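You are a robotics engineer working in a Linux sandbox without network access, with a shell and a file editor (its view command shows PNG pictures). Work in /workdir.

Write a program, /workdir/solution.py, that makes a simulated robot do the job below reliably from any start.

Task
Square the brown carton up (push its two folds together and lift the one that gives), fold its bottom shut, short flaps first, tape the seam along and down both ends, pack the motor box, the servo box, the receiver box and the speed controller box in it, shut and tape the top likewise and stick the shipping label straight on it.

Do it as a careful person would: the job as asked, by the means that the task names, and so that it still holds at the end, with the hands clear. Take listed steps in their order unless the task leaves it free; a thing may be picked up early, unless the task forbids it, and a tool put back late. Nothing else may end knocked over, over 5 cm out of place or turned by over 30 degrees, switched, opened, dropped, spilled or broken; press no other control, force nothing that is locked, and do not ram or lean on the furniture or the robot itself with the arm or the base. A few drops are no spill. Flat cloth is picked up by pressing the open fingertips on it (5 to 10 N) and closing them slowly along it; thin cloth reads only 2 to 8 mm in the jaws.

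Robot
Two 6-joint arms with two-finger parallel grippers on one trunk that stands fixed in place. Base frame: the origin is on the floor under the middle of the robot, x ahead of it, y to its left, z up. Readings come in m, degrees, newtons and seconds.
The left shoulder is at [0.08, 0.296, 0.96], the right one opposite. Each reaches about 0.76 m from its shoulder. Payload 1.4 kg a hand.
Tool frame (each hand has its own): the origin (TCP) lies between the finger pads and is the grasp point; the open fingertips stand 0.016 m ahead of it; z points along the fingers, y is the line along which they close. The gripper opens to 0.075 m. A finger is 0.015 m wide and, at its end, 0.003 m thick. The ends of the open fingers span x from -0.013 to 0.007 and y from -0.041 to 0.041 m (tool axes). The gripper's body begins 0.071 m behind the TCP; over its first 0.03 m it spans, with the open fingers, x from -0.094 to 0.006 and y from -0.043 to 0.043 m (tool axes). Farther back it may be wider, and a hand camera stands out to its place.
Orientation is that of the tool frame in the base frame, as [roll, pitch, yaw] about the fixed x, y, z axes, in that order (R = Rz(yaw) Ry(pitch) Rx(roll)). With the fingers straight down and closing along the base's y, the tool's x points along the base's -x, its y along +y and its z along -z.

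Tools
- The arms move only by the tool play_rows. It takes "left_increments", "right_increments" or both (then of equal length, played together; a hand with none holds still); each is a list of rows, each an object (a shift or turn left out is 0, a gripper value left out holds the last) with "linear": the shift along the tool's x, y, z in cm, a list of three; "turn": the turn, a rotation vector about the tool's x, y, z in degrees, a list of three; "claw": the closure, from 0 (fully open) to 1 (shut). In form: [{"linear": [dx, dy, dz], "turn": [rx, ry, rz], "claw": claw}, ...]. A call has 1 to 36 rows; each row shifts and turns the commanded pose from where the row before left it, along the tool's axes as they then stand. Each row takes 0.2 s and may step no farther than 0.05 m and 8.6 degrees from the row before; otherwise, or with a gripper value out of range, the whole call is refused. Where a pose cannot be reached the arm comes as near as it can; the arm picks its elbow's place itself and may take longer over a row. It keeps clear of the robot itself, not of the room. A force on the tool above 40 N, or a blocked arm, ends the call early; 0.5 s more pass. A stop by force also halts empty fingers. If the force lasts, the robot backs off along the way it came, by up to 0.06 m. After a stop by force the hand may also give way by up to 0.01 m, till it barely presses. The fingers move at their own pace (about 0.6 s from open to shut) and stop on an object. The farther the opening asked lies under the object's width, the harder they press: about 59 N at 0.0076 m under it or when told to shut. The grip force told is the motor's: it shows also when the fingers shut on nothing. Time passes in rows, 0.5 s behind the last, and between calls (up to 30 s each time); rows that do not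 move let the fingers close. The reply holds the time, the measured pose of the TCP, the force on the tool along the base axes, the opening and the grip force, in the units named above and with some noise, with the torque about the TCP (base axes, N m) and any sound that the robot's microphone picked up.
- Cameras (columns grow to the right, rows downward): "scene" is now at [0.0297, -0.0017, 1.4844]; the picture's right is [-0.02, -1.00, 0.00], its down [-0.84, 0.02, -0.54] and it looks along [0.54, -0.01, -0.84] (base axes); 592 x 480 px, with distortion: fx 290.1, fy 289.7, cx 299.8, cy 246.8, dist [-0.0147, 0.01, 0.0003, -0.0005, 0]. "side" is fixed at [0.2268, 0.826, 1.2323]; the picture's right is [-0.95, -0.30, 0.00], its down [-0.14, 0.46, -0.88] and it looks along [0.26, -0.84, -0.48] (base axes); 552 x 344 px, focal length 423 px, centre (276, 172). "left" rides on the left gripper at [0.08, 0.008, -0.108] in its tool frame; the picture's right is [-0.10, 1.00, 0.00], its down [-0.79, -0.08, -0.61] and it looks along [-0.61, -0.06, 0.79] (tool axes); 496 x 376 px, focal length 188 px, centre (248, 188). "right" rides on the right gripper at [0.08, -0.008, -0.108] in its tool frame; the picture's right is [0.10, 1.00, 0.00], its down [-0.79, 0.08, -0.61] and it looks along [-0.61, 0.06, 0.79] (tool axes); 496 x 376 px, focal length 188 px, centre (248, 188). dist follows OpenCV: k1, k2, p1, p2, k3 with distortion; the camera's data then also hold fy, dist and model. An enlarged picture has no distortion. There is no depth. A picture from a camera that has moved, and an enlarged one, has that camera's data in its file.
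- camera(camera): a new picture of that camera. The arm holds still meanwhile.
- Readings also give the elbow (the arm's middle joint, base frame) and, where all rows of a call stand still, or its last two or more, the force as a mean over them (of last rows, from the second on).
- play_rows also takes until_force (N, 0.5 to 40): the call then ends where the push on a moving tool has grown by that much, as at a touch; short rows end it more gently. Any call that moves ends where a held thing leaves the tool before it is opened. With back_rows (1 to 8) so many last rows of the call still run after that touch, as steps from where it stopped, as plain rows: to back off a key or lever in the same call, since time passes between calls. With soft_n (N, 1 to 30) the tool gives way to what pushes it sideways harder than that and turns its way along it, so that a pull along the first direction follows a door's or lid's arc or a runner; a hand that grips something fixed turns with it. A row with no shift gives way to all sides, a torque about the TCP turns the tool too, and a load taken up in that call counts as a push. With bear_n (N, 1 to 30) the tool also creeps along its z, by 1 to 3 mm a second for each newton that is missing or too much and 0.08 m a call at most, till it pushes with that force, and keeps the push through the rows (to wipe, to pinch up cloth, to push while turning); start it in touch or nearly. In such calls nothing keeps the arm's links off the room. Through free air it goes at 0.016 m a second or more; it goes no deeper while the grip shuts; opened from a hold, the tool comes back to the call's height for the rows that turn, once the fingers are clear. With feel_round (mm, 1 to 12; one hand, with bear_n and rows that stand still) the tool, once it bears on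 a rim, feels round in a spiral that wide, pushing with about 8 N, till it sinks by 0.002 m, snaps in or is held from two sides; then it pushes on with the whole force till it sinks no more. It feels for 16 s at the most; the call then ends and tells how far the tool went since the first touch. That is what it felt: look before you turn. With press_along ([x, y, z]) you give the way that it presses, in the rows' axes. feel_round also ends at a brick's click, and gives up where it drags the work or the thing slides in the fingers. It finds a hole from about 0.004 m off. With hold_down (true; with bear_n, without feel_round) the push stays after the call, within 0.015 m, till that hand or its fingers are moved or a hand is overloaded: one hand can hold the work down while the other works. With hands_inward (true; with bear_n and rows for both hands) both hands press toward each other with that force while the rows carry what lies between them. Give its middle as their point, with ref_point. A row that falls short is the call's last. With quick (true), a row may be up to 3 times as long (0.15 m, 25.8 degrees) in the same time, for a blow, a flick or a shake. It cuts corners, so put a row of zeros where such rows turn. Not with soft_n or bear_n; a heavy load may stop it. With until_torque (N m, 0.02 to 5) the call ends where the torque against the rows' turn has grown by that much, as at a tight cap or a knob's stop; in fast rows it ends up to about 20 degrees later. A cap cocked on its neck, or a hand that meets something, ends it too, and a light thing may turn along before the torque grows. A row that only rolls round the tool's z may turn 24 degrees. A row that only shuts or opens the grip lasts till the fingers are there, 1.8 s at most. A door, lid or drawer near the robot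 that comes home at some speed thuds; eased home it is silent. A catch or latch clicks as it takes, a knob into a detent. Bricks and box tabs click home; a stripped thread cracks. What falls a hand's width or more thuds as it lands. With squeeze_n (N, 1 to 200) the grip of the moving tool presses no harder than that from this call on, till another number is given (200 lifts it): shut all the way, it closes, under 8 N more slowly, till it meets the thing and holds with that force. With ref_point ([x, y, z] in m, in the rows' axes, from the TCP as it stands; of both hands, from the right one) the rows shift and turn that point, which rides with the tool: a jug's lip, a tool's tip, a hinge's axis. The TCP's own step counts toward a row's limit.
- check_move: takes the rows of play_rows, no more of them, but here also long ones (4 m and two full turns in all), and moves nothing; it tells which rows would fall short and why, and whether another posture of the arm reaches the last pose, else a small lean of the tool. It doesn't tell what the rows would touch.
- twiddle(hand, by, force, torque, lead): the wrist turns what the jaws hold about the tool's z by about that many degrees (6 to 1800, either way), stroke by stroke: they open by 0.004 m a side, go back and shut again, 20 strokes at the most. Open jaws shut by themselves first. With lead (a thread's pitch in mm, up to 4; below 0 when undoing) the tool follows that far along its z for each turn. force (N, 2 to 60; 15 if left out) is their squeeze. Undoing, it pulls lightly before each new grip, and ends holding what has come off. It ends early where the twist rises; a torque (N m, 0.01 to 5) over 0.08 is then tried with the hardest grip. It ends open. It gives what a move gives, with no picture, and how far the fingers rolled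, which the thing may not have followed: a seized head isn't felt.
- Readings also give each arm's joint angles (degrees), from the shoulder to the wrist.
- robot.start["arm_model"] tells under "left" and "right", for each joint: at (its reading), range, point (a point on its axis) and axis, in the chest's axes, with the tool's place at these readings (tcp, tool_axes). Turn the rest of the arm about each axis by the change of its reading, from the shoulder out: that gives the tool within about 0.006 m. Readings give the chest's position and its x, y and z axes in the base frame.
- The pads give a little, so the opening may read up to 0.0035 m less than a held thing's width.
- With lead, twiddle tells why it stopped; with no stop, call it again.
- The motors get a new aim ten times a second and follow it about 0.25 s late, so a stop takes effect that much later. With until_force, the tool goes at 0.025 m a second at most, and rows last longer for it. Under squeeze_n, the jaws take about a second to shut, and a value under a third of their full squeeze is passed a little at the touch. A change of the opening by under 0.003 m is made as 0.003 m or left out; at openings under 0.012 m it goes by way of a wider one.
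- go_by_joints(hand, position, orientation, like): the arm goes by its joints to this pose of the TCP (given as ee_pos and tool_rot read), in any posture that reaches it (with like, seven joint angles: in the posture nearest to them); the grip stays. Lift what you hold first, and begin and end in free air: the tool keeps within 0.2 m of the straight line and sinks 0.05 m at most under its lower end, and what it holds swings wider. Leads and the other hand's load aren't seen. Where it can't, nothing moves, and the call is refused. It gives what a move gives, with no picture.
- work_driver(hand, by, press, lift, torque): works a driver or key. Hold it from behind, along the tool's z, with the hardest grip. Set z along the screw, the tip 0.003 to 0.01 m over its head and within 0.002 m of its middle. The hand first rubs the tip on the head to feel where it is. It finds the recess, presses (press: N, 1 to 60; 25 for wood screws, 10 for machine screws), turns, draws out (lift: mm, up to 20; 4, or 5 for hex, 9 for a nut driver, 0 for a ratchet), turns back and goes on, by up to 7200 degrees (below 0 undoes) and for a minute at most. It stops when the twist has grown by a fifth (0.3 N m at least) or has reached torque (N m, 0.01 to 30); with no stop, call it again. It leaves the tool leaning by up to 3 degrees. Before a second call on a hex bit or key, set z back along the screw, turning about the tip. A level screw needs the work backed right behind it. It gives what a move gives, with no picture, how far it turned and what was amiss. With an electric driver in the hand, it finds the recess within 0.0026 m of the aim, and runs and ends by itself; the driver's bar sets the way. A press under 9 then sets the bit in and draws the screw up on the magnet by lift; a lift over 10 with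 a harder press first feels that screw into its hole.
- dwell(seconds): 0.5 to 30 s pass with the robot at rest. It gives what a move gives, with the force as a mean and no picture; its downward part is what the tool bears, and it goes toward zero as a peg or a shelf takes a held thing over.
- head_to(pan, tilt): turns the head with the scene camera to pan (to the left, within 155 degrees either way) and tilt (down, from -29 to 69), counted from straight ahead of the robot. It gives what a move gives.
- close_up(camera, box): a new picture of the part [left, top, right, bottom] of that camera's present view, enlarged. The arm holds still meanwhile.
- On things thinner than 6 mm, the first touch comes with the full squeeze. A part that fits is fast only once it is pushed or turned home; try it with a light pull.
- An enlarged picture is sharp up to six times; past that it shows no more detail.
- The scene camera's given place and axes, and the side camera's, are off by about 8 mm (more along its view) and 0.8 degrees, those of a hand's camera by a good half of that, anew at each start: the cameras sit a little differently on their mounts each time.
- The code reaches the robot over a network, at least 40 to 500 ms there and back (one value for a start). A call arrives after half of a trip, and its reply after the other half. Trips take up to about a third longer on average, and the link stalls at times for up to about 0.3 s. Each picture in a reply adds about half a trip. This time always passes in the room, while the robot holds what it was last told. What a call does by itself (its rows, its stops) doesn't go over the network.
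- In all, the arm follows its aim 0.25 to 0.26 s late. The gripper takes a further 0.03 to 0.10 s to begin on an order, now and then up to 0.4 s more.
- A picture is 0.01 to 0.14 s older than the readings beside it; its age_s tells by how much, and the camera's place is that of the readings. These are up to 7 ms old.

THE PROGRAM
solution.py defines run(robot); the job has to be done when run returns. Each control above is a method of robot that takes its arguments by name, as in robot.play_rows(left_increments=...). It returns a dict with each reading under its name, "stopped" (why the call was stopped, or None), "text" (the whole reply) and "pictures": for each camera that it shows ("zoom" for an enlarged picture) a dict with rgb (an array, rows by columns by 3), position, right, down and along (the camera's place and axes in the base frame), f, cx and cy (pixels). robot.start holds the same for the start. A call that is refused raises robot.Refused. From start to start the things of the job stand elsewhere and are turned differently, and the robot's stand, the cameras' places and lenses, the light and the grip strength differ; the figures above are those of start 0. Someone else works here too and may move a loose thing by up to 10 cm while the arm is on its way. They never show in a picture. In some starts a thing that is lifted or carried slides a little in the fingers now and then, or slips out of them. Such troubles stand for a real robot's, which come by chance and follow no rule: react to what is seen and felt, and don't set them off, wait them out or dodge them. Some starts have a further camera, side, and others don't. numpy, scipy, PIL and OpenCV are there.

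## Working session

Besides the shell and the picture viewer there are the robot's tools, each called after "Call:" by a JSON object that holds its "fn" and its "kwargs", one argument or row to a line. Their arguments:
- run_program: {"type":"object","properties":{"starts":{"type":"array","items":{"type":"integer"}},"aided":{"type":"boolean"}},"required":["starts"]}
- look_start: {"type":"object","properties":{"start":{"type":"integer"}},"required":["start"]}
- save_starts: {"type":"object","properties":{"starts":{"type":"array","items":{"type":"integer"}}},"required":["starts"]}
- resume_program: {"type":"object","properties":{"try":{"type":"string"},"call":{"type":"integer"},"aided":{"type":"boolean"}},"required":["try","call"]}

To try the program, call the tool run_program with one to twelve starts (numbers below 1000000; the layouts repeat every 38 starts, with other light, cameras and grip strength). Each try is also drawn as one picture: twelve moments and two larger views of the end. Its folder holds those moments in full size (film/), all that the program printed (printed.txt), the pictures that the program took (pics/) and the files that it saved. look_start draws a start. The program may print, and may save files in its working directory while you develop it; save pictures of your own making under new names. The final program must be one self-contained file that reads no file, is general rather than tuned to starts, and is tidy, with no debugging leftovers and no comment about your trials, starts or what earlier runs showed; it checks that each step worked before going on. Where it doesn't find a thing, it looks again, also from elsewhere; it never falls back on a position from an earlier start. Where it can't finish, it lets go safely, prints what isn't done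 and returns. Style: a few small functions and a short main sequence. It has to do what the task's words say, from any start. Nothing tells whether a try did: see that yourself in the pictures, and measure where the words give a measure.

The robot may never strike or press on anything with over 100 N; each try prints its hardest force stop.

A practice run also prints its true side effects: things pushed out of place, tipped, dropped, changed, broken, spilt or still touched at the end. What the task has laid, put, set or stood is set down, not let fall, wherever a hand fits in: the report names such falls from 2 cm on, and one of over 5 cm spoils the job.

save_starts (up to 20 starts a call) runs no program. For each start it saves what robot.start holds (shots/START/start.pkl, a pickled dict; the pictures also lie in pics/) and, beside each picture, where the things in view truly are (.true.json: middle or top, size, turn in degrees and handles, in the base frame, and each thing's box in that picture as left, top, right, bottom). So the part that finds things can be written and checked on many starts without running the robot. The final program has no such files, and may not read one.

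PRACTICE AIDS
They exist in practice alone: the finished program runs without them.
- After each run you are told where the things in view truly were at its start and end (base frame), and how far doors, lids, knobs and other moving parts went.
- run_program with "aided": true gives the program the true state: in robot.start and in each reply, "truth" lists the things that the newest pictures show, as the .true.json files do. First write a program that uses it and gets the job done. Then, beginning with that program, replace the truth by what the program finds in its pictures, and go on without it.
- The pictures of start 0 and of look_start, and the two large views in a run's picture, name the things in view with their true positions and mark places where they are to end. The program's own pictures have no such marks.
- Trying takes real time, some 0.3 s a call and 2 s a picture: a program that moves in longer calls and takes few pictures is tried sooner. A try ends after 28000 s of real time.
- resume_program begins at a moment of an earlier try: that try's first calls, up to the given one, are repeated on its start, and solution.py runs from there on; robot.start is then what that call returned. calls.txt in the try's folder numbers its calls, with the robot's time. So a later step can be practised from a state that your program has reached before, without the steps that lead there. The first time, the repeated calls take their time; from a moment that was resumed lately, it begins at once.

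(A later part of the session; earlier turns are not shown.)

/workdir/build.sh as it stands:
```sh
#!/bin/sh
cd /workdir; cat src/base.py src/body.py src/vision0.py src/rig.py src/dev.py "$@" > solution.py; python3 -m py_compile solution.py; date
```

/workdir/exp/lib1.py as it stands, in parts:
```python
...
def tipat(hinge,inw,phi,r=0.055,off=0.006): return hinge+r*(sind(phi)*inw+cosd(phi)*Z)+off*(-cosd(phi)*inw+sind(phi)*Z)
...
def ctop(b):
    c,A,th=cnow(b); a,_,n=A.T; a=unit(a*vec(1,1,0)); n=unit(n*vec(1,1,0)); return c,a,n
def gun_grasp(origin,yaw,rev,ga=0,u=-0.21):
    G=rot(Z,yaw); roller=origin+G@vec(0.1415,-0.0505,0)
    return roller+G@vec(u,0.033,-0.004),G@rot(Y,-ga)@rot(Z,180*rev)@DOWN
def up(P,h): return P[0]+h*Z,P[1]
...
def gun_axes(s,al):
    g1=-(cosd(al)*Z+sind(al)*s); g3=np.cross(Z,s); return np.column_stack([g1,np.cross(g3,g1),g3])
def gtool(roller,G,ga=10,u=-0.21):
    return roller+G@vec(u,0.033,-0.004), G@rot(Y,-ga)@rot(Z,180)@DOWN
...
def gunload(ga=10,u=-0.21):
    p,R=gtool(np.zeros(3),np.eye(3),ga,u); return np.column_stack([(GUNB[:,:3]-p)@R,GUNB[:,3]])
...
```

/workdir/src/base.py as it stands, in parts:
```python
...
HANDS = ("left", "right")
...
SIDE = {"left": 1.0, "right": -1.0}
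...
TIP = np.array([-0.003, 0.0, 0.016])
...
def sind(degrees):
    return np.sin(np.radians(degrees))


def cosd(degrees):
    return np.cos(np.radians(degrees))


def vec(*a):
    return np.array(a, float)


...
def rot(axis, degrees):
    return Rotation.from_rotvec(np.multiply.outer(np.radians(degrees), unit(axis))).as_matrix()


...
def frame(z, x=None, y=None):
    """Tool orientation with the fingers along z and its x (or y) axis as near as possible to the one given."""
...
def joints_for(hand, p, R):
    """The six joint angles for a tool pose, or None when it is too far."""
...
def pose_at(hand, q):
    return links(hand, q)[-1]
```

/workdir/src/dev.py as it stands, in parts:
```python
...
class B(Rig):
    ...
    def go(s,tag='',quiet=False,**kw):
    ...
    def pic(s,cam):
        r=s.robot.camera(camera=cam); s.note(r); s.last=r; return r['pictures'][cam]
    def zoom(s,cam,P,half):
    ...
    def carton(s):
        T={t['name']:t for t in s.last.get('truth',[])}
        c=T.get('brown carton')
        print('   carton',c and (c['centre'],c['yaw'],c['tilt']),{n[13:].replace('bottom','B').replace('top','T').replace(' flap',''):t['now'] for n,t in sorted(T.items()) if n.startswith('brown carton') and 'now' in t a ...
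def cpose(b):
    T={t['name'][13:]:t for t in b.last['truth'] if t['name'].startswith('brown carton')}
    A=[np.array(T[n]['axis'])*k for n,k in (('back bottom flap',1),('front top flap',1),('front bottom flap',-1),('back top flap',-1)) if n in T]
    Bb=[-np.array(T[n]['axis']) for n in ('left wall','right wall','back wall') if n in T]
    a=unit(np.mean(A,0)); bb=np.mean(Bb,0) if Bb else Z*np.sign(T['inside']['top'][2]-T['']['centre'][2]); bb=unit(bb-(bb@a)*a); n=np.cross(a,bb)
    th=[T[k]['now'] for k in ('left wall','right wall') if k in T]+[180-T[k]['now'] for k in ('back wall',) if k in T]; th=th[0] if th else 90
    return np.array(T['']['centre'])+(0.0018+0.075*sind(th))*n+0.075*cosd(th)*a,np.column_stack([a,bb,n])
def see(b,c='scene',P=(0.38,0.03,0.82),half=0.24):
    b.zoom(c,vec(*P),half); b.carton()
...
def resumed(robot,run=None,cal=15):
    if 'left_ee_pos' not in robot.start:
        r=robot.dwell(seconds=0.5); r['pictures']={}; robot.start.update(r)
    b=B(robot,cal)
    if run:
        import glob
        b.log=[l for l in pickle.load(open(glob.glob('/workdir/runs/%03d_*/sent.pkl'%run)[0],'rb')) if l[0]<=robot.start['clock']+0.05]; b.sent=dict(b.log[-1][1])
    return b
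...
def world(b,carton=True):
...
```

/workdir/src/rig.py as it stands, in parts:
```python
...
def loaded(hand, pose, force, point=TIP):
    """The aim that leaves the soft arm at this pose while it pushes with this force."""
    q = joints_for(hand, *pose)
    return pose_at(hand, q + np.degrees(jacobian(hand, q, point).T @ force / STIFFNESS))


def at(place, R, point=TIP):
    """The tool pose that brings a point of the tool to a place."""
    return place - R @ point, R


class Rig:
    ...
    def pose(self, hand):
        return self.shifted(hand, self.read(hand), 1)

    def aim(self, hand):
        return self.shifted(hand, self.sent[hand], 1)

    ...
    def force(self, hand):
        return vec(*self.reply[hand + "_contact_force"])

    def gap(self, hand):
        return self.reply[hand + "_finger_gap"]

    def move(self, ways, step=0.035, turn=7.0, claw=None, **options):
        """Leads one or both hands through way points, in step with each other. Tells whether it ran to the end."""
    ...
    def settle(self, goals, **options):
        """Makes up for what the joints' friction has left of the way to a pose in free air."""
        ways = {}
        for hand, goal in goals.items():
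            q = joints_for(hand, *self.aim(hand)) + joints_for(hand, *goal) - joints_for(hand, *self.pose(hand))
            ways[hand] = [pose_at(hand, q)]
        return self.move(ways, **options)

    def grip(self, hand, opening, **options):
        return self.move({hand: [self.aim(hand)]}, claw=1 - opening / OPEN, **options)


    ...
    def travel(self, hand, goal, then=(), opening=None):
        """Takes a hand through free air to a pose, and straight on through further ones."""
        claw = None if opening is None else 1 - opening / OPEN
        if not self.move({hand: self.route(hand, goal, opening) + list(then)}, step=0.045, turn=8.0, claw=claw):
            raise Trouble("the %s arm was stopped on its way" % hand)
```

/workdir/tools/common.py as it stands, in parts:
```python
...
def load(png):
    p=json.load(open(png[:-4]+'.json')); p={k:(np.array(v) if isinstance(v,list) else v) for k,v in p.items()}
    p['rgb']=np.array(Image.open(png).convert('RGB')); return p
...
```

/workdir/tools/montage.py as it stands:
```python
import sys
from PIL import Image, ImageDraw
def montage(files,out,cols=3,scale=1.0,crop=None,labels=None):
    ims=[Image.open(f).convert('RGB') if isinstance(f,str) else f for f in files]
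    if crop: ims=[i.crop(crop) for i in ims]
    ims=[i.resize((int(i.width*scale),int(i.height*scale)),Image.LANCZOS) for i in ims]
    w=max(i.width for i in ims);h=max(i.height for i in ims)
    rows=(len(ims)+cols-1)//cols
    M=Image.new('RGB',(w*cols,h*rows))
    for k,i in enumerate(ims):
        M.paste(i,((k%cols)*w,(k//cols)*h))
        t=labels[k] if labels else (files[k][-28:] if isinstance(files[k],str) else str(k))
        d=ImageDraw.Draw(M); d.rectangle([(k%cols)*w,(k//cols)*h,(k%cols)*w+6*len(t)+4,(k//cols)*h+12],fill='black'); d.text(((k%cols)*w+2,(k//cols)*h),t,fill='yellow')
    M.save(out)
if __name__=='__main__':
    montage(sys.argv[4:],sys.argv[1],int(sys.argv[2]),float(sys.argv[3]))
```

```bash
cd /workdir; cat exp/e23.py; echo ------; cat exp/e22.py; echo -----; cat src/body.py; cat tools/show.sh; cat tools/common.py
```

```text
def run(robot):
    b=resumed(robot,48)
    see(b); world(b); o,gy=vec(0.332,0.463,0.749),102
    b.things['gun']=[(o,rot(Z,gy),vec(0.155,0.065,0.03))]
    crease(b,'right',-0.02)
    c,a,n=ctop(b); top=vec(*c[:2],0.897); s=-a; print('top',top,a)
    p,R=b.aim('left'); b.go('off',left=[(p+0.02*Z-0.16*n,R)],quiet=True)
    lean=rot(Z,-138)@s; Rh=frame(-Z*cosd(52)-sind(52)*lean,x=lean)
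    H=lambda z,f=0: loaded('right',at(top+0.055*s+(z+0.007)*Z,Rh),-f*Z)
    b.go('over',right=[H(0.08),H(0.055)],claw=0,quiet=True); b.go('hold',right=[H(0.025,5),H(0,15)],step=0.02); see(b); b.zoom('side',top,0.2)
    del b.things['carton']; b.things['carton']=[(c-0.038*Z,cpose(b)[1],vec(0.109,0.09,0.0785))]
    G=gun_grasp(o,gy,1,10); b.travel('left',up(G,0.07),opening=0.06); del b.things['gun']
    b.go('down',left=[G],step=0.02,quiet=True); b.grip('left',0); print(b.gap('left'))
    b.go('lift',left=[up(G,0.1)],step=0.02,quiet=True); see(b)
    c,a,n=ctop(b); top=vec(*c[:2],0.897); s=-a; print('top',top,a)
    b.load['left']=gunload(); T=top+0.002*Z
    b.travel('left',gtool(T-0.14*s-0.04*Z,gun_axes(s,-8))); b.settle({'left':gtool(T-0.14*s-0.04*Z,gun_axes(s,-8))})
    see(b); b.zoom('side',top-0.06*s,0.13)
    off=joints_for('left',*b.aim('left'))-joints_for('left',*b.pose('left')); print(off)
    p,R=gtool(np.zeros(3),np.eye(3)); RO=-p@R
    def L(d,dz,al,F=0*Z): return pose_at('left',off+joints_for('left',*loaded('left',gtool(T+d*s+dz*Z,gun_axes(s,al)),F,RO)))
    def rep(tag):
        p,R=b.pose('left'); q=p+R@RO-T; print(tag,'roller',(1000*vec(q@s,q@n,q[2])).round(1),b.force('left'),b.force('right')); b.zoom('side',top-0.06*s,0.13); b.carton()
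    b.move({'left':[L(-0.116,-0.04,-8,4*s)]},step=0.008); rep('wall')
    b.move({'left':[L(-0.116,-0.01,-8,4*s),L(-0.116,0.02,-8,2*s)]},step=0.008); rep('up')
    b.move({'left':[L(-0.105,0.025,-8),L(-0.085,0.016,-6,-3*Z)]},step=0.008); rep('corner')
    b.move({'left':[L(-0.02,0.016,0,-3*Z)]},step=0.01); rep('top'); see(b)
    p,R=b.pose('right'); b.go('lift',right=[(p+0.04*Z,R),(p+0.04*Z+0.08*n,R)]); rep('free'); see(b)
------
def run(robot):
    b=resumed(robot,39)
    b.go('up',**{h:[(b.aim(h)[0]+vec(0,0.08*SIDE[h],0.03),b.aim(h)[1])] for h in HANDS})
    see(b); world(b); c,A=cpose(b); yaw=heading(A[:,0])
    b.travel('left',LPARK)
    o,gy=gun(b); del b.things['gun']
    P=gun_grasp(o,gy,0)
    b.travel('left',up(P,0.07),opening=0.06); b.go('down',left=[P],step=0.02,quiet=True); b.grip('left',0); print(b.gap('left'))
    b.go('lift',left=[up(P,0.1)],step=0.02,quiet=True)
    y2=102; o2=vec(0.37,0.40,0.749)-rot(Z,y2)@vec(-0.0685,-0.0175,0); Q=gun_grasp(o2,y2,0)
    b.go('carry',left=swing('left',b.aim('left'),up(Q,0.1))+[up(Q,0.02),Q],step=0.02,quiet=True); b.grip('left',0.06); b.go('up',left=[up(Q,0.07)],quiet=True)
    o,gy=o2,y2
    b.things['gun']=[(o,rot(Z,gy),vec(0.155,0.065,0.03))]
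    b.travel('left',LPARK); o,gy=gun(b,(0.35,0.45,0.75)); print(o2,o,gy)
    psi=-50; H=hold(c,A,psi,7); b.travel('right',(H[0]+vec(-0.005,-0.035,0.05),rot(X,10)@H[1]),[H],opening=0.05); b.grip('right',0)
    W=[hold(c+(vec(0.40,0.05,c[2])-c)*u+0.003*Z,rot(Z,(-145-yaw)*u)@A,psi,5) for u in np.linspace(0,1,7)]
    b.go('yaw',right=W+[up(W[-1],-0.003)],step=0.015,turn=5,quiet=True); b.grip('right',0.05); b.by('right',0.05*Z-0.03*b.aim('right')[1][:,2],quiet=True); see(b); world(b)
    b.things['gun']=[(o,rot(Z,gy),vec(0.155,0.065,0.03))]
    c,a,n=ctop(b); top=vec(*c[:2],0.897); s=-a; print('top',top,a)
    Rl=frame(-Z*cosd(40)+n*sind(40),x=-n); lean=rot(Z,-120)@s; Rr=frame(-Z*cosd(55)-sind(55)*lean,x=lean)
    def P(h,phi,off=0.006,dz=0):
        inw=SIDE[h]*n
        return at(tipat(top-0.0768*inw,inw,phi,0.052,off=off)+dz*Z,Rl if h=='left' else Rr)
    for h in ('right','left'): b.travel(h,P(h,0,0.04,0.02),opening=0.075*(h=='left'))
    b.go('near',**{h:[P(h,-5,0.006)] for h in HANDS},step=0.012,quiet=True); see(b)
    b.go('fold',**{h:[P(h,f) for f in (20,45,70,90)] for h in HANDS},step=0.04); see(b)
    b.go('fold',**{h:[P(h,f) for f in (97,)] for h in HANDS},step=0.012); see(b)
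    b.go('back',**{h:[P(h,f,0.012) for f in (90,70,50,30)]+[P(h,20,0.03,0.03)] for h in HANDS},step=0.02,quiet=True); see(b)
-----


LEVEL = np.eye(3)
TABLE_BLOCK = vec(0.6, 0.1, 0.36), LEVEL, vec(0.5, 0.8, 0.36)
FIXED = [(vec(0.04, 0, 0.5), LEVEL, vec(0.123, 0.44, 0.358)), (vec(-0.06, 0, 1.2), LEVEL, vec(0.04, 0.04, 0.4)),
         (vec(0.045, 0.3, 0.9), LEVEL, vec(0.062, 0.062, 0.052)), (vec(0.045, -0.3, 0.9), LEVEL, vec(0.062, 0.062, 0.052)),
         (vec(0.75, -0.8, 1.0), LEVEL, vec(0.3, 0.24, 0.5)), (vec(1.1, 0, 1.0), LEVEL, vec(0.2, 1.0, 0.5))]


def arm_balls(hand, q, gap=0.0, load=()):
    """The arm in one or many postures as balls (x, y, z, radius), fingers first, with what it holds last."""
    tool = [(-0.003, y * (gap / 2 + 0.002), 0.010, 0.006) for y in (-1, 1)]
    tool += [(x, y * (gap / 2 + 0.003), z, 0.010) for y in (-1, 1)
             for x, z in ((-0.005, -0.008), (-0.004, -0.03), (-0.024, -0.03), (-0.004, -0.055), (-0.03, -0.055), (-0.052, -0.055))]
    tool += [(x, y, -0.086, 0.017) for x in (-0.011, -0.044, -0.077) for y in (-0.028, 0, 0.028)]
    tool += [(-0.044, 0, z, 0.033) for z in (-0.115, -0.14, -0.166)]
    tool += [(0.02, 0, -0.125, 0.008), (0.05, 0, -0.122, 0.008), (0.088, 0, -0.118, 0.02)]
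    wrist = [(0, 0, 0.062, 0.038), (-0.04, 0, 0.045, 0.035), (-0.074, 0, 0, 0.045)]
    fore = [(-t, 0, 0, 0.04) for t in (0.05, 0.1, 0.15, 0.2)]
    upper = [(0, 0, 0, 0.05), (0, 0, -0.08, 0.045)]
    frames = links(hand, np.atleast_2d(q))
    balls = []
    for k, local in ((3, tool), (2, wrist), (1, fore), (0, upper), (3, load)):
        (p, R), local = frames[k], np.reshape(local, (-1, 4))
        middles = p[:, None] + local[:, :3] @ R.transpose(0, 2, 1)
        balls.append(np.concatenate([middles, np.broadcast_to(local[:, 3:], middles.shape[:2] + (1,))], axis=2))
    return np.concatenate(balls, axis=1)


def clearance(balls, blocks, others=None):
    """For each posture, the least distance from its balls to any block (middle, axes, half sizes) or other ball."""
    least = np.ones(balls.shape[:-1])
    for middle, axes, half in blocks:
        out = np.abs((balls[..., :3] - middle) @ axes) - half
        least = np.minimum(least, np.linalg.norm(np.maximum(out, 0), axis=-1) + np.minimum(out.max(axis=-1), 0))
    if others is not None:
        apart = cdist(balls[..., :3].reshape(-1, 3), others[:, :3]) - others[:, 3]
        least = np.minimum(least, apart.min(axis=1).reshape(least.shape))
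    return (least - balls[..., 3]).min(axis=-1)


def stride(a, b, step=2.0):
    return np.linspace(a, b, int(np.abs(b - a).max() / step) + 2)


def find_route(start, goal, room, keep=0.025):
    """Postures from start to goal, joined by straight lines in the joints, along which room(postures) stays clear."""
    ends = np.array([start, goal])
    tight = np.minimum(room(ends) - 0.002, keep)

    def free(a, b):
        way = stride(a, b)
        need = np.min([t + 0.0008 * np.abs(way - end).max(axis=1) for t, end in zip(tight, ends)], axis=0)
        return (room(way) >= np.minimum(need, keep)).all()
    if free(start, goal):
        return [start, goal]
    dice = np.random.default_rng(0)
    trees = [[start]], [[goal]]
    for turn in range(1500):
        grown, other = trees[turn % 2], trees[1 - turn % 2]
        aim = np.clip(start + (goal - start) * dice.uniform() + dice.normal(0, 15 + turn / 25, 6), JOINT_LOW + 8, JOINT_HIGH - 8)
        aim[2] = max(aim[2], 28)
        way = min(grown, key=lambda w: np.linalg.norm(w[-1] - aim))
        aim = way[-1] + (aim - way[-1]) * min(1, 30 / np.linalg.norm(aim - way[-1]))
        if not free(way[-1], aim):
            continue
        grown.append(way + [aim])
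        back = min(other, key=lambda w: np.linalg.norm(w[-1] - aim))
        if free(aim, back[-1]):
            way = (way + [aim] + back[::-1])[::1 - 2 * (turn % 2)]
            short, k = [start], 0
            while k < len(way) - 1:
                k = next(j for j in range(len(way) - 1, k, -1) if j == k + 1 or free(way[k], way[j]))
                short.append(way[k])
            return short
    raise Trouble("no free way for the arm")
#!/bin/bash
# show.sh cols scale [first] [count] : montage of the newest run's own pictures
cd /workdir; R=${RUN:-$(ls -d runs/* | sort | tail -1)}; rm -f v/b.png
python3 tools/montage.py v/b.png $1 $2 $(ls $R/pics/*.png | grep -v '/000_' | tail -n +${3:-1} | head -${4:-100}) 2>&1 | tail -1
import sys,pickle,json,glob
sys.path.insert(0,'/workdir/tools')
exec(open('/workdir/src/base.py').read()); exec(open('/workdir/src/vision0.py').read())
from PIL import Image,ImageDraw
from montage import montage
from truth import truth
np.set_printoptions(precision=4,suppress=True,linewidth=200)
def load(png):
    p=json.load(open(png[:-4]+'.json')); p={k:(np.array(v) if isinstance(v,list) else v) for k,v in p.items()}
    p['rgb']=np.array(Image.open(png).convert('RGB')); return p
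def start(i): return pickle.load(open(f'/workdir/shots/{i}/start.pkl','rb'))
def ortho(pic,z=0.72,x0=0.1,x1=0.95,y0=-0.65,y1=0.8,res=0.003):
    xs=np.arange(x1,x0,-res); ys=np.arange(y1,y0,-res)
    G=np.stack(np.meshgrid(xs,ys,[z],indexing='ij'),-1).reshape(-1,3)
    uv=project(pic,G).reshape(len(xs),len(ys),2).astype(np.float32)-0.5
    return cv2.remap(pic['rgb'],uv[...,0],uv[...,1],cv2.INTER_CUBIC)
exec(open('/workdir/src/body.py').read())
def Rrpy(a): return Rotation.from_euler('xyz',a,degrees=True).as_matrix()
def draw_balls(im,pic,Bs,col=(0,255,0)):
    uv=project(pic,Bs[:,:3]); z=(Bs[:,:3]-pic['position'])@pic['along']
    for (u,v),r,zz in zip(uv,Bs[:,3],z):
        if zz>0.03: cv2.circle(im,(int(u),int(v)),int(r*pic['f']/zz),col,1,cv2.LINE_AA)

exec(open('/workdir/src/rig.py').read())
```

View /workdir/start0/pics/000_scene.png

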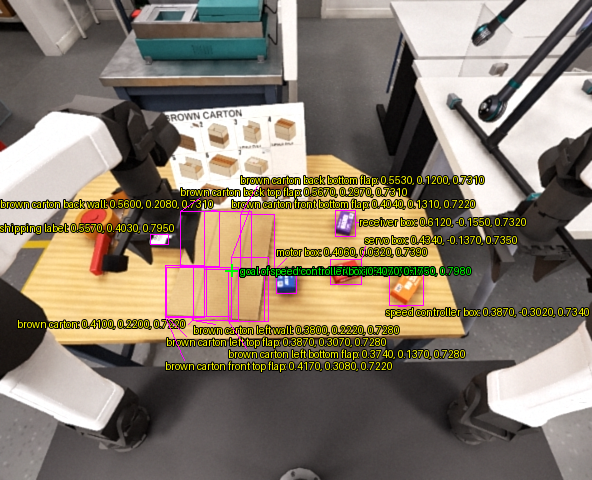

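```bash
cd /workdir; cat > exp/e25.py <<'EOF'
def longs(b,z=0.897,lam=25,look=True,N=10):
    c,a,n=ctop(b); top=vec(*c[:2],z); s=a*np.sign(a[0]); n=np.cross(s,Z)
    Rl=frame(-Z*cosd(lam)+n*sind(lam),x=-s); lean=rot(Z,-120)@s; Rr=frame(-Z*cosd(55)-sind(55)*lean,x=lean)
    inner=vec(-0.003,0.039*np.sign(Rl[:,1]@n),0.016)
    def P(h,phi,off=0.004,r=0.061,f=0,fz=0,ds=0):
        inw=SIDE[h]*n; pt=inner if h=='left' else TIP
        return loaded(h,at(tipat(top-0.0768*inw,inw,phi,r,off=off)+ds*s,Rl if h=='left' else Rr,pt),f*inw-fz*Z,pt)
    b.go('near',right=[P('right',0,0.025,0.07),P('right',0,0.02,0.028),P('right',0,r=0.028)],left=[P('left',0,0.03,0.07),P('left',0,0.02),P('left',0)],step=0.02)
    A=[(8,3.5,0),(24,5.5,1),(40,5,3),(58,3,4.5),(75,1.5,6)]
    b.go('first',left=[P('left',p,f=f,fz=fz) for p,f,fz in A]+[P('left',90,r=0.066,fz=N)],right=[P('right',0,r=0.028,f=f) for p,f,fz in A]+[P('right',0,r=0.028)],step=0.04)
    if look: see(b); b.zoom('side',top,0.16)
    b.go('rise',right=[P('right',0,0.012,0.028),P('right',0,0.012),P('right',0)],step=0.02)
    b.go('second',right=[P('right',p,f=f,fz=fz) for p,f,fz in A]+[P('right',90,r=0.056,fz=7)],left=[P('left',90,r=0.066,fz=N,f=f) for p,f,fz in A]+[P('left',90,r=0.066,fz=N-3)],step=0.04)
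    if look: see(b); b.zoom('side',top,0.16)
    b.robot.dwell(seconds=10)
    b.go('up',**{h:[up(b.pose(h),0.075)] for h in HANDS}); see(b)
def run(robot):
    b=resumed(robot,40)
    see(b); longs(b)
EOF
./build.sh exp/lib1.py exp/e25.py
```

```text
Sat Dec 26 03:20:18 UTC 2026
```

Call:
{"fn": "resume_program", "kwargs": {
  "try": "runs/040_start15",
  "call": 81,
  "aided": true
}}

```text
start 15: the program ran to its end; ended at 237 s after 14 calls; force stops 0; side effects: none; picture: runs/050_start15/film.png
truly, at the start (base frame, m): brown carton middle [0.373, 0.127, 0.722], turned -94.0 degrees; motor box middle [0.569, -0.27, 0.739], turned -101.0 degrees; brown carton inside top [0.328, 0.13, 0.798], turned -94.0 degrees; servo box middle [0.447, -0.374, 0.735], turned 75.0 degrees; receiver box middle [0.429, -0.224, 0.732], turned 34.0 degrees; speed controller box middle [0.54, -0.132, 0.734], turned -75.0 degrees; shipping label middle [0.555, 0.377, 0.795], turned -91.0 degrees; brown carton left wall middle [0.375, 0.157, 0.728], turned to 2.0 degrees (shut 90.0, open 0.0); brown carton left bottom flap middle [0.29, 0.162, 0.728], turned to 0.0 degrees (shut 90.0, open 0.0); brown carton front bottom flap middle [0.284, 0.133, 0.722], turned to 0.0 degrees (shut 90.0, open 0.0); brown carton left top flap middle [0.46, 0.152, 0.728], turned to 0.0 degrees (shut 90.0, open 0.0); brown carton front top flap middle [0.462, 0.122, 0.722], turned to 0.0 degrees (shut 90.0, open 0.0); brown carton back wall middle [0.364, -0.022, 0.731], turned to 178.0 degrees (shut 90.0, open 0.0); brown carton back bottom flap middle [0.275, -0.017, 0.731], turned to 0.0 degrees (shut 90.0, open 0.0); brown carton back top flap middle [0.452,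 -0.028, 0.731], turned to 0.0 degrees (shut 90.0, open 0.0); brown carton right wall middle [0.362, -0.053, 0.724], turned to 2.0 degrees (shut 90.0, open 0.0)
truly, at the end (base frame, m): brown carton middle [0.352, 0.115, 0.846], turned -145.0 degrees; motor box middle [0.569, -0.27, 0.739], turned -101.0 degrees; brown carton inside top [0.396, 0.052, 0.891], turned -145.0 degrees; servo box middle [0.447, -0.374, 0.735], turned 75.0 degrees; receiver box middle [0.429, -0.224, 0.732], turned 34.0 degrees; speed controller box middle [0.54, -0.132, 0.734], turned -75.0 degrees; shipping label middle [0.555, 0.377, 0.795], turned -91.0 degrees; brown carton front bottom flap middle [0.369, 0.09, 0.92], turned to 53.2 degrees (shut 90.0, open 0.0); brown carton back bottom flap middle [0.417, 0.011, 0.92], turned to 53.1 degrees (shut 90.0, open 0.0); brown carton right bottom flap middle [0.338, 0.01, 0.894], turned to 89.1 degrees (shut 90.0, open 0.0); brown carton left bottom flap middle [0.449, 0.091, 0.894], turned to 88.7 degrees (shut 90.0, open 0.0); brown carton back wall middle [0.435, -0.014, 0.846], turned to 92.3 degrees (shut 90.0, open 0.0); brown carton right wall middle [0.306, -0.01, 0.846], turned to 87.7 degrees (shut 90.0, open 0.0); brown carton left wall middle [0.481, 0.112, 0.846], turned to 87.7 degrees (shut 90.0, open 0.0); brown carton front top flap middle [0.353, 0.114, 0.758], turned to 2.1 degrees (shut 90.0, open 0.0); brown carton back top flap middle [0.435, -0.014, 0.758], turned to 0.9 degrees (shut 90.0, open 0.0)
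truly, parts that move: brown carton left wall turns from 90 (shut) to 0 (open) degrees: 2 at the start, 2 to 87.7 on the way, 87.7 at the end; brown carton left bottom flap turns from 90 (shut) to 0 (open) degrees: 0 at the start, 0 to 90.1 on the way, 88.7 at the end; brown carton front bottom flap turns from 90 (shut) to 0 (open) degrees: 0 at the start, -1.4 to 90.3 on the way, 53.2 at the end; brown carton left top flap turns from 90 (shut) to 0 (open) degrees: 0 at the start, 0 to 0 on the way, 0 at the end; brown carton front top flap turns from 90 (shut) to 0 (open) degrees: 0 at the start, 0 to 3 on the way, 2.1 at the end; brown carton back wall turns from 90 (shut) to 0 (open) degrees: 178 at the start, 92.3 to 178 on the way, 92.3 at the end; brown carton back bottom flap turns from 90 (shut) to 0 (open) degrees: 0 at the start, -5.2 to 90.3 on the way, 53.1 at the end; brown carton back top flap turns from 90 (shut) to 0 (open) degrees: 0 at the start, 0 to 1 on the way, 0.9 at the end
   carton ([0.354, 0.112, 0.846], -145.0, 90) {'back B': -5.2, 'left B': 87.1, 'left wall': 87.6, 'right B': 89.1, 'right wall': 87.6}
near l t=216.4 at [0.3216 0.149  0.9551] err [-1.   2.6 -0.9] rot [-0.2 -0.1  0.1] F [-4.8, 2.1, -1.9] gap 0.0747 
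near r t=216.4 at [ 0.4417 -0.0352  0.9317] err [-0.9 -1.3 -0. ] rot [-0.2 -0.3  0.4] F [5.3, 0.8, 0.9] gap 0.0 
first l t=218.4 at [0.3592 0.0953 0.8959] err [ 10.2 -10.4  11. ] rot [-4.2 -2.5 -0.3] F [1.5, -0.2, 8.9] gap 0.075 
first r t=218.4 at [ 0.4424 -0.0348  0.9321] err [-0.2 -0.9  0.4] rot [-0.3 -0.4  0.1] F [5.8, 0.9, 1.0] gap 0.0 
   carton ([0.352, 0.115, 0.846], -145.0, 90) {'back B': -3.9, 'front B': 90.3, 'front T': 2.9, 'left B': 90.1, 'left wall': 87.7, 'right B': 90.1, 'right wall': 87.7}
rise r t=221.6 at [ 0.4425 -0.0352  0.9641] err [-0.1 -1.3 -0.7] rot [-0.4 -0.4  0.2] F [7.6, 0.1, 0.9] gap 0.0 
second l t=223.6 at [0.3599 0.0947 0.8959] err [ 6.7 -5.9  7. ] rot [-3.  -1.5 -0.1] F [-3.6, 1.2, 6.1] gap 0.075 
second r t=223.6 at [0.41   0.0173 0.9123] err [ 6.2 12.4 17.9] rot [ 4.5 -3.2  1.6] F [-0.2, -0.5, 10.2] gap 0.0 
   carton ([0.352, 0.115, 0.846], -145.0, 90) {'back B': 90.3, 'front B': 90.3, 'front T': 3.0, 'left B': 90.1, 'left wall': 87.7, 'right B': 90.1, 'right wall': 87.7}
up l t=236.8 at [0.3596 0.0987 0.97  ] err [-0.4  4.  -0.9] rot [-0.1  0.  -0. ] F [0.2, -0.9, -2.4] gap 0.0747 
up r t=236.8 at [0.4077 0.0173 0.9859] err [-2.3  0.  -1.5] rot [-0.1 -0.5  0.1] F [-0.9, -0.8, -3.6] gap 0.0 
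   carton ([0.352, 0.115, 0.846], -145.0, 90) {'back B': 53.1, 'front B': 53.2, 'front T': 2.1, 'left B': 88.7, 'left wall': 87.7, 'right B': 89.1, 'right wall': 87.7}
```

```bash
cd /workdir; tail -3 runs/050_start15/calls.txt; cat > exp/e26.py <<'EOF'
def run(robot):
    b=resumed(robot,50)
    see(b); world(b); o,gy=vec(0.332,0.463,0.749),102
    b.things['gun']=[(o,rot(Z,gy),vec(0.155,0.065,0.03))]
    c,a,n=ctop(b); top=vec(*c[:2],0.897); s=-a; print('top',top,a)
    p,R=b.aim('left'); b.go('off',left=[(p+0.02*Z-0.16*n,R)],quiet=True)
    lean=rot(Z,-138)@s; Rh=frame(-Z*cosd(52)-sind(52)*lean,x=lean)
    H=lambda z,f=0: loaded('right',at(top+0.055*s+(z+0.007)*Z,Rh),-f*Z)
    b.go('over',right=[H(0.08),H(0.055)],claw=0,quiet=True); b.go('hold',right=[H(0.025,5),H(0,15)],step=0.02); see(b); b.zoom('side',top,0.2)
    del b.things['carton']; b.things['carton']=[(c-0.038*Z,cpose(b)[1],vec(0.109,0.09,0.0785))]
    G=gun_grasp(o,gy,1,10); b.travel('left',up(G,0.07),opening=0.06); del b.things['gun']
    b.go('down',left=[G],step=0.02,quiet=True); b.grip('left',0); print(b.gap('left'))
    b.go('lift',left=[up(G,0.1)],step=0.02,quiet=True); see(b)
    c,a,n=ctop(b); top=vec(*c[:2],0.897); s=-a; print('top',top,a)
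    b.load['left']=gunload(); T=top+0.002*Z
    b.travel('left',gtool(T-0.14*s-0.04*Z,gun_axes(s,-8))); b.settle({'left':gtool(T-0.14*s-0.04*Z,gun_axes(s,-8))})
    see(b); b.zoom('side',top-0.06*s,0.13); b.pic('left'); b.pic('right')
EOF
./build.sh exp/lib1.py exp/e26.py
```

```text
93 235.4 s dwell
94 236.8 s play_rows
95 237.2 s close_up
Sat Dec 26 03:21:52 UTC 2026
```

Call:
{"fn": "resume_program", "kwargs": {
  "try": "runs/050_start15",
  "call": 95,
  "aided": true
}}

```text
start 15: the program ran to its end; ended at 267 s after 19 calls; force stops 0; side effects: spares carton back bottom is still touched; spares carton front bottom is still touched; spares gun is still touched; picture: runs/051_start15/film.png
truly, at the start (base frame, m): brown carton middle [0.373, 0.127, 0.722], turned -94.0 degrees; motor box middle [0.569, -0.27, 0.739], turned -101.0 degrees; brown carton inside top [0.328, 0.13, 0.798], turned -94.0 degrees; servo box middle [0.447, -0.374, 0.735], turned 75.0 degrees; receiver box middle [0.429, -0.224, 0.732], turned 34.0 degrees; speed controller box middle [0.54, -0.132, 0.734], turned -75.0 degrees; shipping label middle [0.555, 0.377, 0.795], turned -91.0 degrees; brown carton left wall middle [0.375, 0.157, 0.728], turned to 2.0 degrees (shut 90.0, open 0.0); brown carton left bottom flap middle [0.29, 0.162, 0.728], turned to 0.0 degrees (shut 90.0, open 0.0); brown carton front bottom flap middle [0.284, 0.133, 0.722], turned to 0.0 degrees (shut 90.0, open 0.0); brown carton left top flap middle [0.46, 0.152, 0.728], turned to 0.0 degrees (shut 90.0, open 0.0); brown carton front top flap middle [0.462, 0.122, 0.722], turned to 0.0 degrees (shut 90.0, open 0.0); brown carton back wall middle [0.364, -0.022,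 0.731], turned to 178.0 degrees (shut 90.0, open 0.0); brown carton back bottom flap middle [0.275, -0.017, 0.731], turned to 0.0 degrees (shut 90.0, open 0.0); brown carton back top flap middle [0.452, -0.028, 0.731], turned to 0.0 degrees (shut 90.0, open 0.0); brown carton right wall middle [0.362, -0.053, 0.724], turned to 2.0 degrees (shut 90.0, open 0.0)
truly, at the end (base frame, m): brown carton middle [0.354, 0.113, 0.846], turned -145.0 degrees; motor box middle [0.569, -0.27, 0.739], turned -101.0 degrees; brown carton inside top [0.398, 0.05, 0.891], turned -145.0 degrees; servo box middle [0.447, -0.374, 0.735], turned 75.0 degrees; receiver box middle [0.429, -0.224, 0.732], turned 34.0 degrees; speed controller box middle [0.54, -0.132, 0.734], turned -75.0 degrees; shipping label middle [0.555, 0.377, 0.795], turned -91.0 degrees; brown carton front bottom flap middle [0.376, 0.082, 0.897], turned to 90.3 degrees (shut 90.0, open 0.0); brown carton back bottom flap middle [0.415, 0.015, 0.897], turned to 90.3 degrees (shut 90.0, open 0.0); red tape gun middle [0.217, -0.07, 0.989], turned 36.0 degrees; brown carton left wall middle [0.483, 0.109, 0.846], turned to 87.7 degrees (shut 90.0, open 0.0); brown carton back wall middle [0.437, -0.017, 0.846], turned to 92.3 degrees (shut 90.0, open 0.0); brown carton right bottom flap middle [0.34, 0.008, 0.893], turned to 90.1 degrees (shut 90.0, open 0.0); brown carton right wall middle [0.307, -0.013, 0.846], turned to 87.7 degrees (shut 90.0, open 0.0); brown carton left top flap middle [0.482, 0.109, 0.761], turned to 1.1 degrees (shut 90.0, open 0.0); brown carton front top flap middle [0.354, 0.113, 0.758], turned to -0.2 degrees (shut 90.0, open 0.0)
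truly, parts that move: brown carton left wall turns from 90 (shut) to 0 (open) degrees: 2 at the start, 2 to 87.7 on the way, 87.7 at the end; brown carton left bottom flap turns from 90 (shut) to 0 (open) degrees: 0 at the start, 0 to 90.1 on the way, 90.1 at the end; brown carton front bottom flap turns from 90 (shut) to 0 (open) degrees: 0 at the start, -1.4 to 90.3 on the way, 90.3 at the end; brown carton left top flap turns from 90 (shut) to 0 (open) degrees: 0 at the start, 0 to 1.1 on the way, 1.1 at the end; brown carton front top flap turns from 90 (shut) to 0 (open) degrees: 0 at the start, -0.2 to 3 on the way, -0.2 at the end; brown carton back wall turns from 90 (shut) to 0 (open) degrees: 178 at the start, 92.3 to 178 on the way, 92.3 at the end; brown carton back bottom flap turns from 90 (shut) to 0 (open) degrees: 0 at the start, -5.2 to 90.3 on the way, 90.3 at the end; brown carton back top flap turns from 90 (shut) to 0 (open) degrees: 0 at the start, 0 to 3.2 on the way, 3.2 at the end
   carton ([0.352, 0.115, 0.846], -145.0, 90) {'back B': 53.1, 'front B': 53.2, 'front T': 2.1, 'left B': 88.7, 'left wall': 87.7, 'right B': 89.1, 'right wall': 87.7}
top [0.3933 0.0503 0.897 ] [-0.8211 -0.5708  0.    ]
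hold r t=243.8 at [0.433  0.0653 0.9105] err [20.2 26.  34.3] rot [ 7.9 -6.9  1.5] F [0.2, -0.2, 15.9] gap 0.075 
   carton ([0.354, 0.113, 0.846], -145.0, 90) {'back B': 90.3, 'back T': 3.2, 'front B': 90.3, 'left B': 90.1, 'left wall': 87.7, 'right B': 90.1, 'right wall': 87.7}
0.0218
   carton ([0.354, 0.113, 0.846], -145.0, 90) {'back B': 90.3, 'front B': 90.3, 'left B': 90.1, 'left wall': 87.7, 'right B': 90.1, 'right wall': 87.7}
top [0.3953 0.0483 0.897 ] [-0.8211 -0.5708  0.    ]
   carton ([0.354, 0.113, 0.846], -145.0, 90) {'back B': 90.3, 'front B': 90.3, 'left B': 90.1, 'left wall': 87.7, 'right B': 90.1, 'right wall': 87.7}
```

```bash
cd /workdir; ls runs/051_start15/pics; tail -3 runs/051_start15/calls.txt; tools/show.sh 2 1.3 6 4
```

```text
127_zoom.json
127_zoom.png
128_scene.json
128_scene.png
129_zoom.json
129_zoom.png
133_zoom.json
133_zoom.png
134_side.json
134_side.png
135_zoom.json
135_zoom.png
141_zoom.json
141_zoom.png
144_zoom.json
144_zoom.png
145_zoom.json
145_zoom.png
147_left.json
147_left.png
148_right.json
148_right.png
112 265.3 s close_up
113 265.8 s camera
114 266.3 s camera
```

View /workdir/v/b.png

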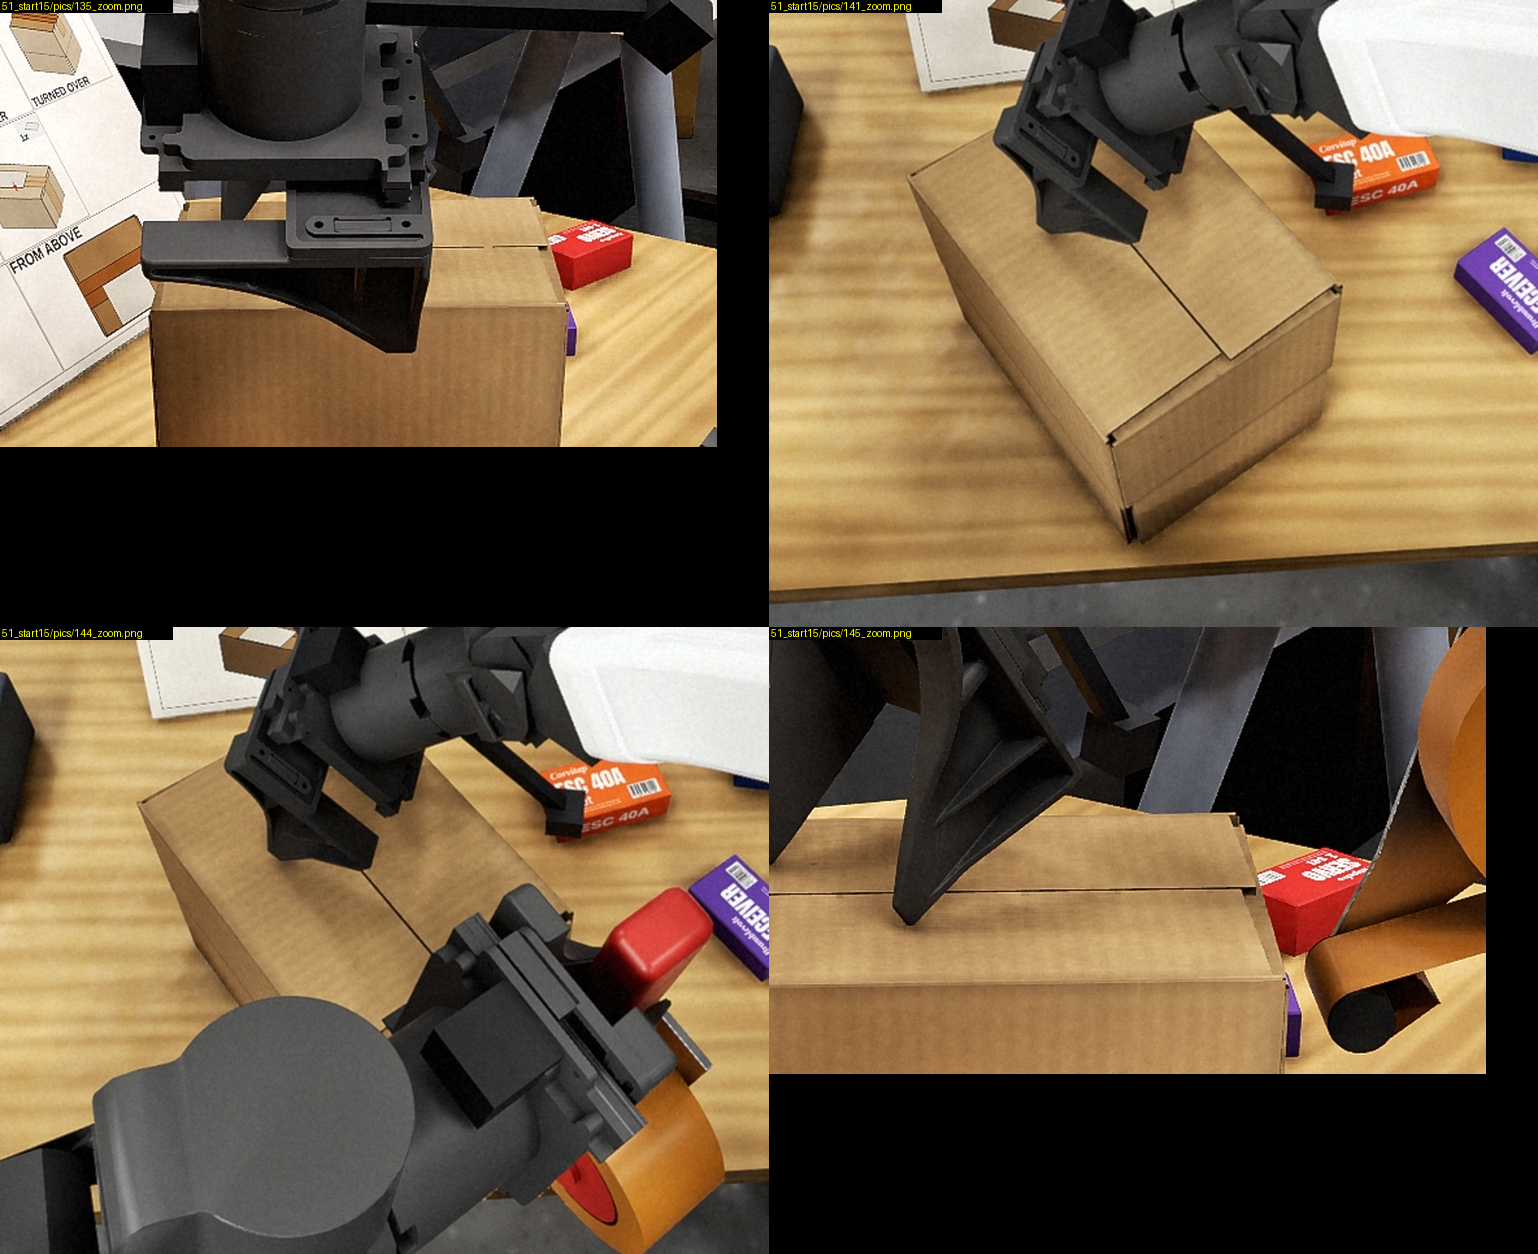

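```bash
cd /workdir; cat > exp/e27.py <<'EOF'
def run(robot):
    b=resumed(robot,51)
    top=vec(0.3953,0.0483,0.897); s=vec(0.8211,0.5708,0); n=np.cross(s,Z); T=top+0.002*Z
    off=joints_for('left',*b.aim('left'))-joints_for('left',*b.pose('left')); print(off)
    p,R=gtool(np.zeros(3),np.eye(3)); RO=-p@R
    def L(d,dz,al,F=0*Z): return pose_at('left',off+joints_for('left',*loaded('left',gtool(T+d*s+dz*Z,gun_axes(s,al)),F,RO)))
    def rep(tag):
        p,R=b.pose('left'); q=p+R@RO-T; print(tag,'roller',(1000*vec(q@s,q@n,q[2])).round(1),b.force('left'),b.force('right')); b.zoom('side',top-0.07*s,0.11); b.carton()
    b.move({'left':[L(-0.116,-0.04,-8,4*s)]},step=0.008); rep('wall')
    b.move({'left':[L(-0.116,-0.04,-8,7*s)]},step=0.008); rep('wall7')
    b.move({'left':[L(-0.116,-0.01,-8,6*s)]},step=0.008); rep('up')
    b.move({'left':[L(-0.116,0.02,-8,2*s),L(-0.105,0.025,-8),L(-0.085,0.016,-6,-4*Z)]},step=0.008); rep('corner')
    b.move({'left':[L(-0.06,0.016,0,-4*Z)]},step=0.01); rep('top')
    b.move({'left':[L(-0.06,0.016,0,-10*Z)]},step=0.01); rep('top10')
    b.move({'left':[L(-0.02,0.016,0,-10*Z)]},step=0.01); rep('top10')
    b.move({'left':[L(-0.02,0.05,0)]},step=0.01); rep('lift')
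EOF
./build.sh exp/lib1.py exp/e27.py
```

```text
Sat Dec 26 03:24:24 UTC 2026
```

Call:
{"fn": "resume_program", "kwargs": {
  "try": "runs/051_start15",
  "call": 114,
  "aided": true
}}

```text
start 15: the program ran to its end; ended at 287 s after 17 calls; force stops 0; side effects: spares carton back bottom is still touched; spares carton front bottom is still touched; spares gun is still touched; picture: runs/052_start15/film.png
truly, at the start (base frame, m): brown carton middle [0.373, 0.127, 0.722], turned -94.0 degrees; motor box middle [0.569, -0.27, 0.739], turned -101.0 degrees; brown carton inside top [0.328, 0.13, 0.798], turned -94.0 degrees; servo box middle [0.447, -0.374, 0.735], turned 75.0 degrees; receiver box middle [0.429, -0.224, 0.732], turned 34.0 degrees; speed controller box middle [0.54, -0.132, 0.734], turned -75.0 degrees; shipping label middle [0.555, 0.377, 0.795], turned -91.0 degrees; brown carton left wall middle [0.375, 0.157, 0.728], turned to 2.0 degrees (shut 90.0, open 0.0); brown carton left bottom flap middle [0.29, 0.162, 0.728], turned to 0.0 degrees (shut 90.0, open 0.0); brown carton front bottom flap middle [0.284, 0.133, 0.722], turned to 0.0 degrees (shut 90.0, open 0.0); brown carton left top flap middle [0.46, 0.152, 0.728], turned to 0.0 degrees (shut 90.0, open 0.0); brown carton front top flap middle [0.462, 0.122, 0.722], turned to 0.0 degrees (shut 90.0, open 0.0); brown carton back wall middle [0.364, -0.022, 0.731], turned to 178.0 degrees (shut 90.0, open 0.0); brown carton back bottom flap middle [0.275, -0.017, 0.731], turned to 0.0 degrees (shut 90.0, open 0.0); brown carton back top flap middle [0.452, -0.028, 0.731], turned to 0.0 degrees (shut 90.0, open 0.0); brown carton right wall middle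 [0.362, -0.053, 0.724], turned to 2.0 degrees (shut 90.0, open 0.0)
truly, at the end (base frame, m): brown carton middle [0.353, 0.114, 0.846], turned -145.0 degrees; motor box middle [0.569, -0.27, 0.739], turned -101.0 degrees; brown carton inside top [0.397, 0.051, 0.891], turned -145.0 degrees; servo box middle [0.447, -0.374, 0.735], turned 75.0 degrees; receiver box middle [0.429, -0.224, 0.732], turned 34.0 degrees; speed controller box middle [0.54, -0.132, 0.734], turned -75.0 degrees; shipping label middle [0.555, 0.377, 0.795], turned -91.0 degrees; brown carton left bottom flap middle [0.45, 0.09, 0.893], turned to 90.1 degrees (shut 90.0, open 0.0); brown carton back bottom flap middle [0.414, 0.016, 0.897], turned to 90.3 degrees (shut 90.0, open 0.0); brown carton front bottom flap middle [0.375, 0.083, 0.897], turned to 90.3 degrees (shut 90.0, open 0.0); red tape gun middle [0.317, 0.006, 1.076], turned 161.0 degrees; brown carton left wall middle [0.482, 0.11, 0.846], turned to 87.7 degrees (shut 90.0, open 0.0); brown carton back wall middle [0.436, -0.015, 0.846], turned to 92.3 degrees (shut 90.0, open 0.0); brown carton right bottom flap middle [0.339, 0.009, 0.893], turned to 90.1 degrees (shut 90.0, open 0.0); brown carton right wall middle [0.307, -0.012, 0.846], turned to 87.7 degrees (shut 90.0, open 0.0); brown carton left top flap middle [0.482, 0.11, 0.761], turned to 1.1 degrees (shut 90.0, open 0.0)
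truly, parts that move: brown carton left wall turns from 90 (shut) to 0 (open) degrees: 2 at the start, 2 to 87.7 on the way, 87.7 at the end; brown carton left bottom flap turns from 90 (shut) to 0 (open) degrees: 0 at the start, 0 to 90.1 on the way, 90.1 at the end; brown carton front bottom flap turns from 90 (shut) to 0 (open) degrees: 0 at the start, 0 to 90.3 on the way, 90.3 at the end; brown carton left top flap turns from 90 (shut) to 0 (open) degrees: 0 at the start, 0 to 1.1 on the way, 1.1 at the end; brown carton front top flap turns from 90 (shut) to 0 (open) degrees: 0 at the start, 0 to 2.1 on the way, 2.1 at the end; brown carton back wall turns from 90 (shut) to 0 (open) degrees: 178 at the start, 92.3 to 178 on the way, 92.3 at the end; brown carton back bottom flap turns from 90 (shut) to 0 (open) degrees: 0 at the start, 0 to 90.3 on the way, 90.3 at the end; brown carton back top flap turns from 90 (shut) to 0 (open) degrees: 0 at the start, 0 to 3.2 on the way, 3.2 at the end
[ 0.4117  0.332  -0.5636 -4.3406  0.5755 -0.0892]
    ['heard: rip']
wall roller [-113.3    0.4  -40. ] [-2.9 -4.4 -1.6] [-0.5  0.4 14.8]
   carton ([0.354, 0.113, 0.846], -145.0, 90) {'back B': 90.3, 'front B': 90.3, 'left B': 90.1, 'left wall': 87.7, 'right B': 90.1, 'right wall': 87.7}
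wall7 roller [-110.9   -0.5  -40. ] [-5.4 -4.3 -1.4] [-1.3  0.1 14.3]
   carton ([0.354, 0.113, 0.846], -145.0, 90) {'back B': 90.3, 'front B': 90.3, 'left B': 90.1, 'left wall': 87.7, 'right B': 90.1, 'right wall': 87.7}
    ['heard: rip']
up roller [-111.4   -2.5  -12.4] [-2.6 -1.2 -7.5] [-0.7 -0.3 15.5]
   carton ([0.354, 0.113, 0.846], -145.0, 90) {'back B': 90.3, 'front B': 90.3, 'left B': 90.1, 'left wall': 87.7, 'right B': 90.1, 'right wall': 87.7}
    ['heard: rip']
corner roller [-84.7  -4.2  11.3] [ 0.1 -2.6  1.6] [-1.8 -0.1 13.1]
   carton ([0.354, 0.113, 0.846], -145.0, 90) {'back B': 90.3, 'front B': 90.3, 'left B': 90.1, 'left wall': 87.7, 'right B': 90.1, 'right wall': 87.7}
top roller [-57.3  -3.5  11. ] [-1.4  1.2 -3. ] [-1.1  0.  15. ]
   carton ([0.354, 0.113, 0.846], -145.0, 90) {'back B': 90.3, 'front B': 90.3, 'left B': 90.1, 'left wall': 87.7, 'right B': 90.1, 'right wall': 87.7}
    ['heard: rip']
top10 roller [-58.4  -6.5   9. ] [ 1.7 -1.7  7.4] [-1.1 -0.4 14.3]
   carton ([0.353, 0.114, 0.846], -145.0, 90) {'back B': 90.3, 'front B': 90.3, 'left B': 90.1, 'left wall': 87.7, 'right B': 90.1, 'right wall': 87.7}
    ['heard: rip']
top10 roller [-27.4  -5.1   8.5] [-2.1  0.3  1.9] [-1.  -1.2 14.2]
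   carton ([0.353, 0.114, 0.846], -145.0, 90) {'back B': 90.3, 'front B': 90.3, 'left B': 90.1, 'left wall': 87.7, 'right B': 90.1, 'right wall': 87.7}
    ['heard: rip']
lift roller [-35.5 -13.3  35.5] [-4.6  0.8 -9.9] [ 0.3 -1.  14.9]
   carton ([0.353, 0.114, 0.846], -145.0, 90) {'back B': 90.3, 'front B': 90.3, 'left B': 90.1, 'left wall': 87.7, 'right B': 90.1, 'right wall': 87.7}
```

```bash
cd /workdir; tools/show.sh 3 0.9 2 9
```

```text
(no output)
```

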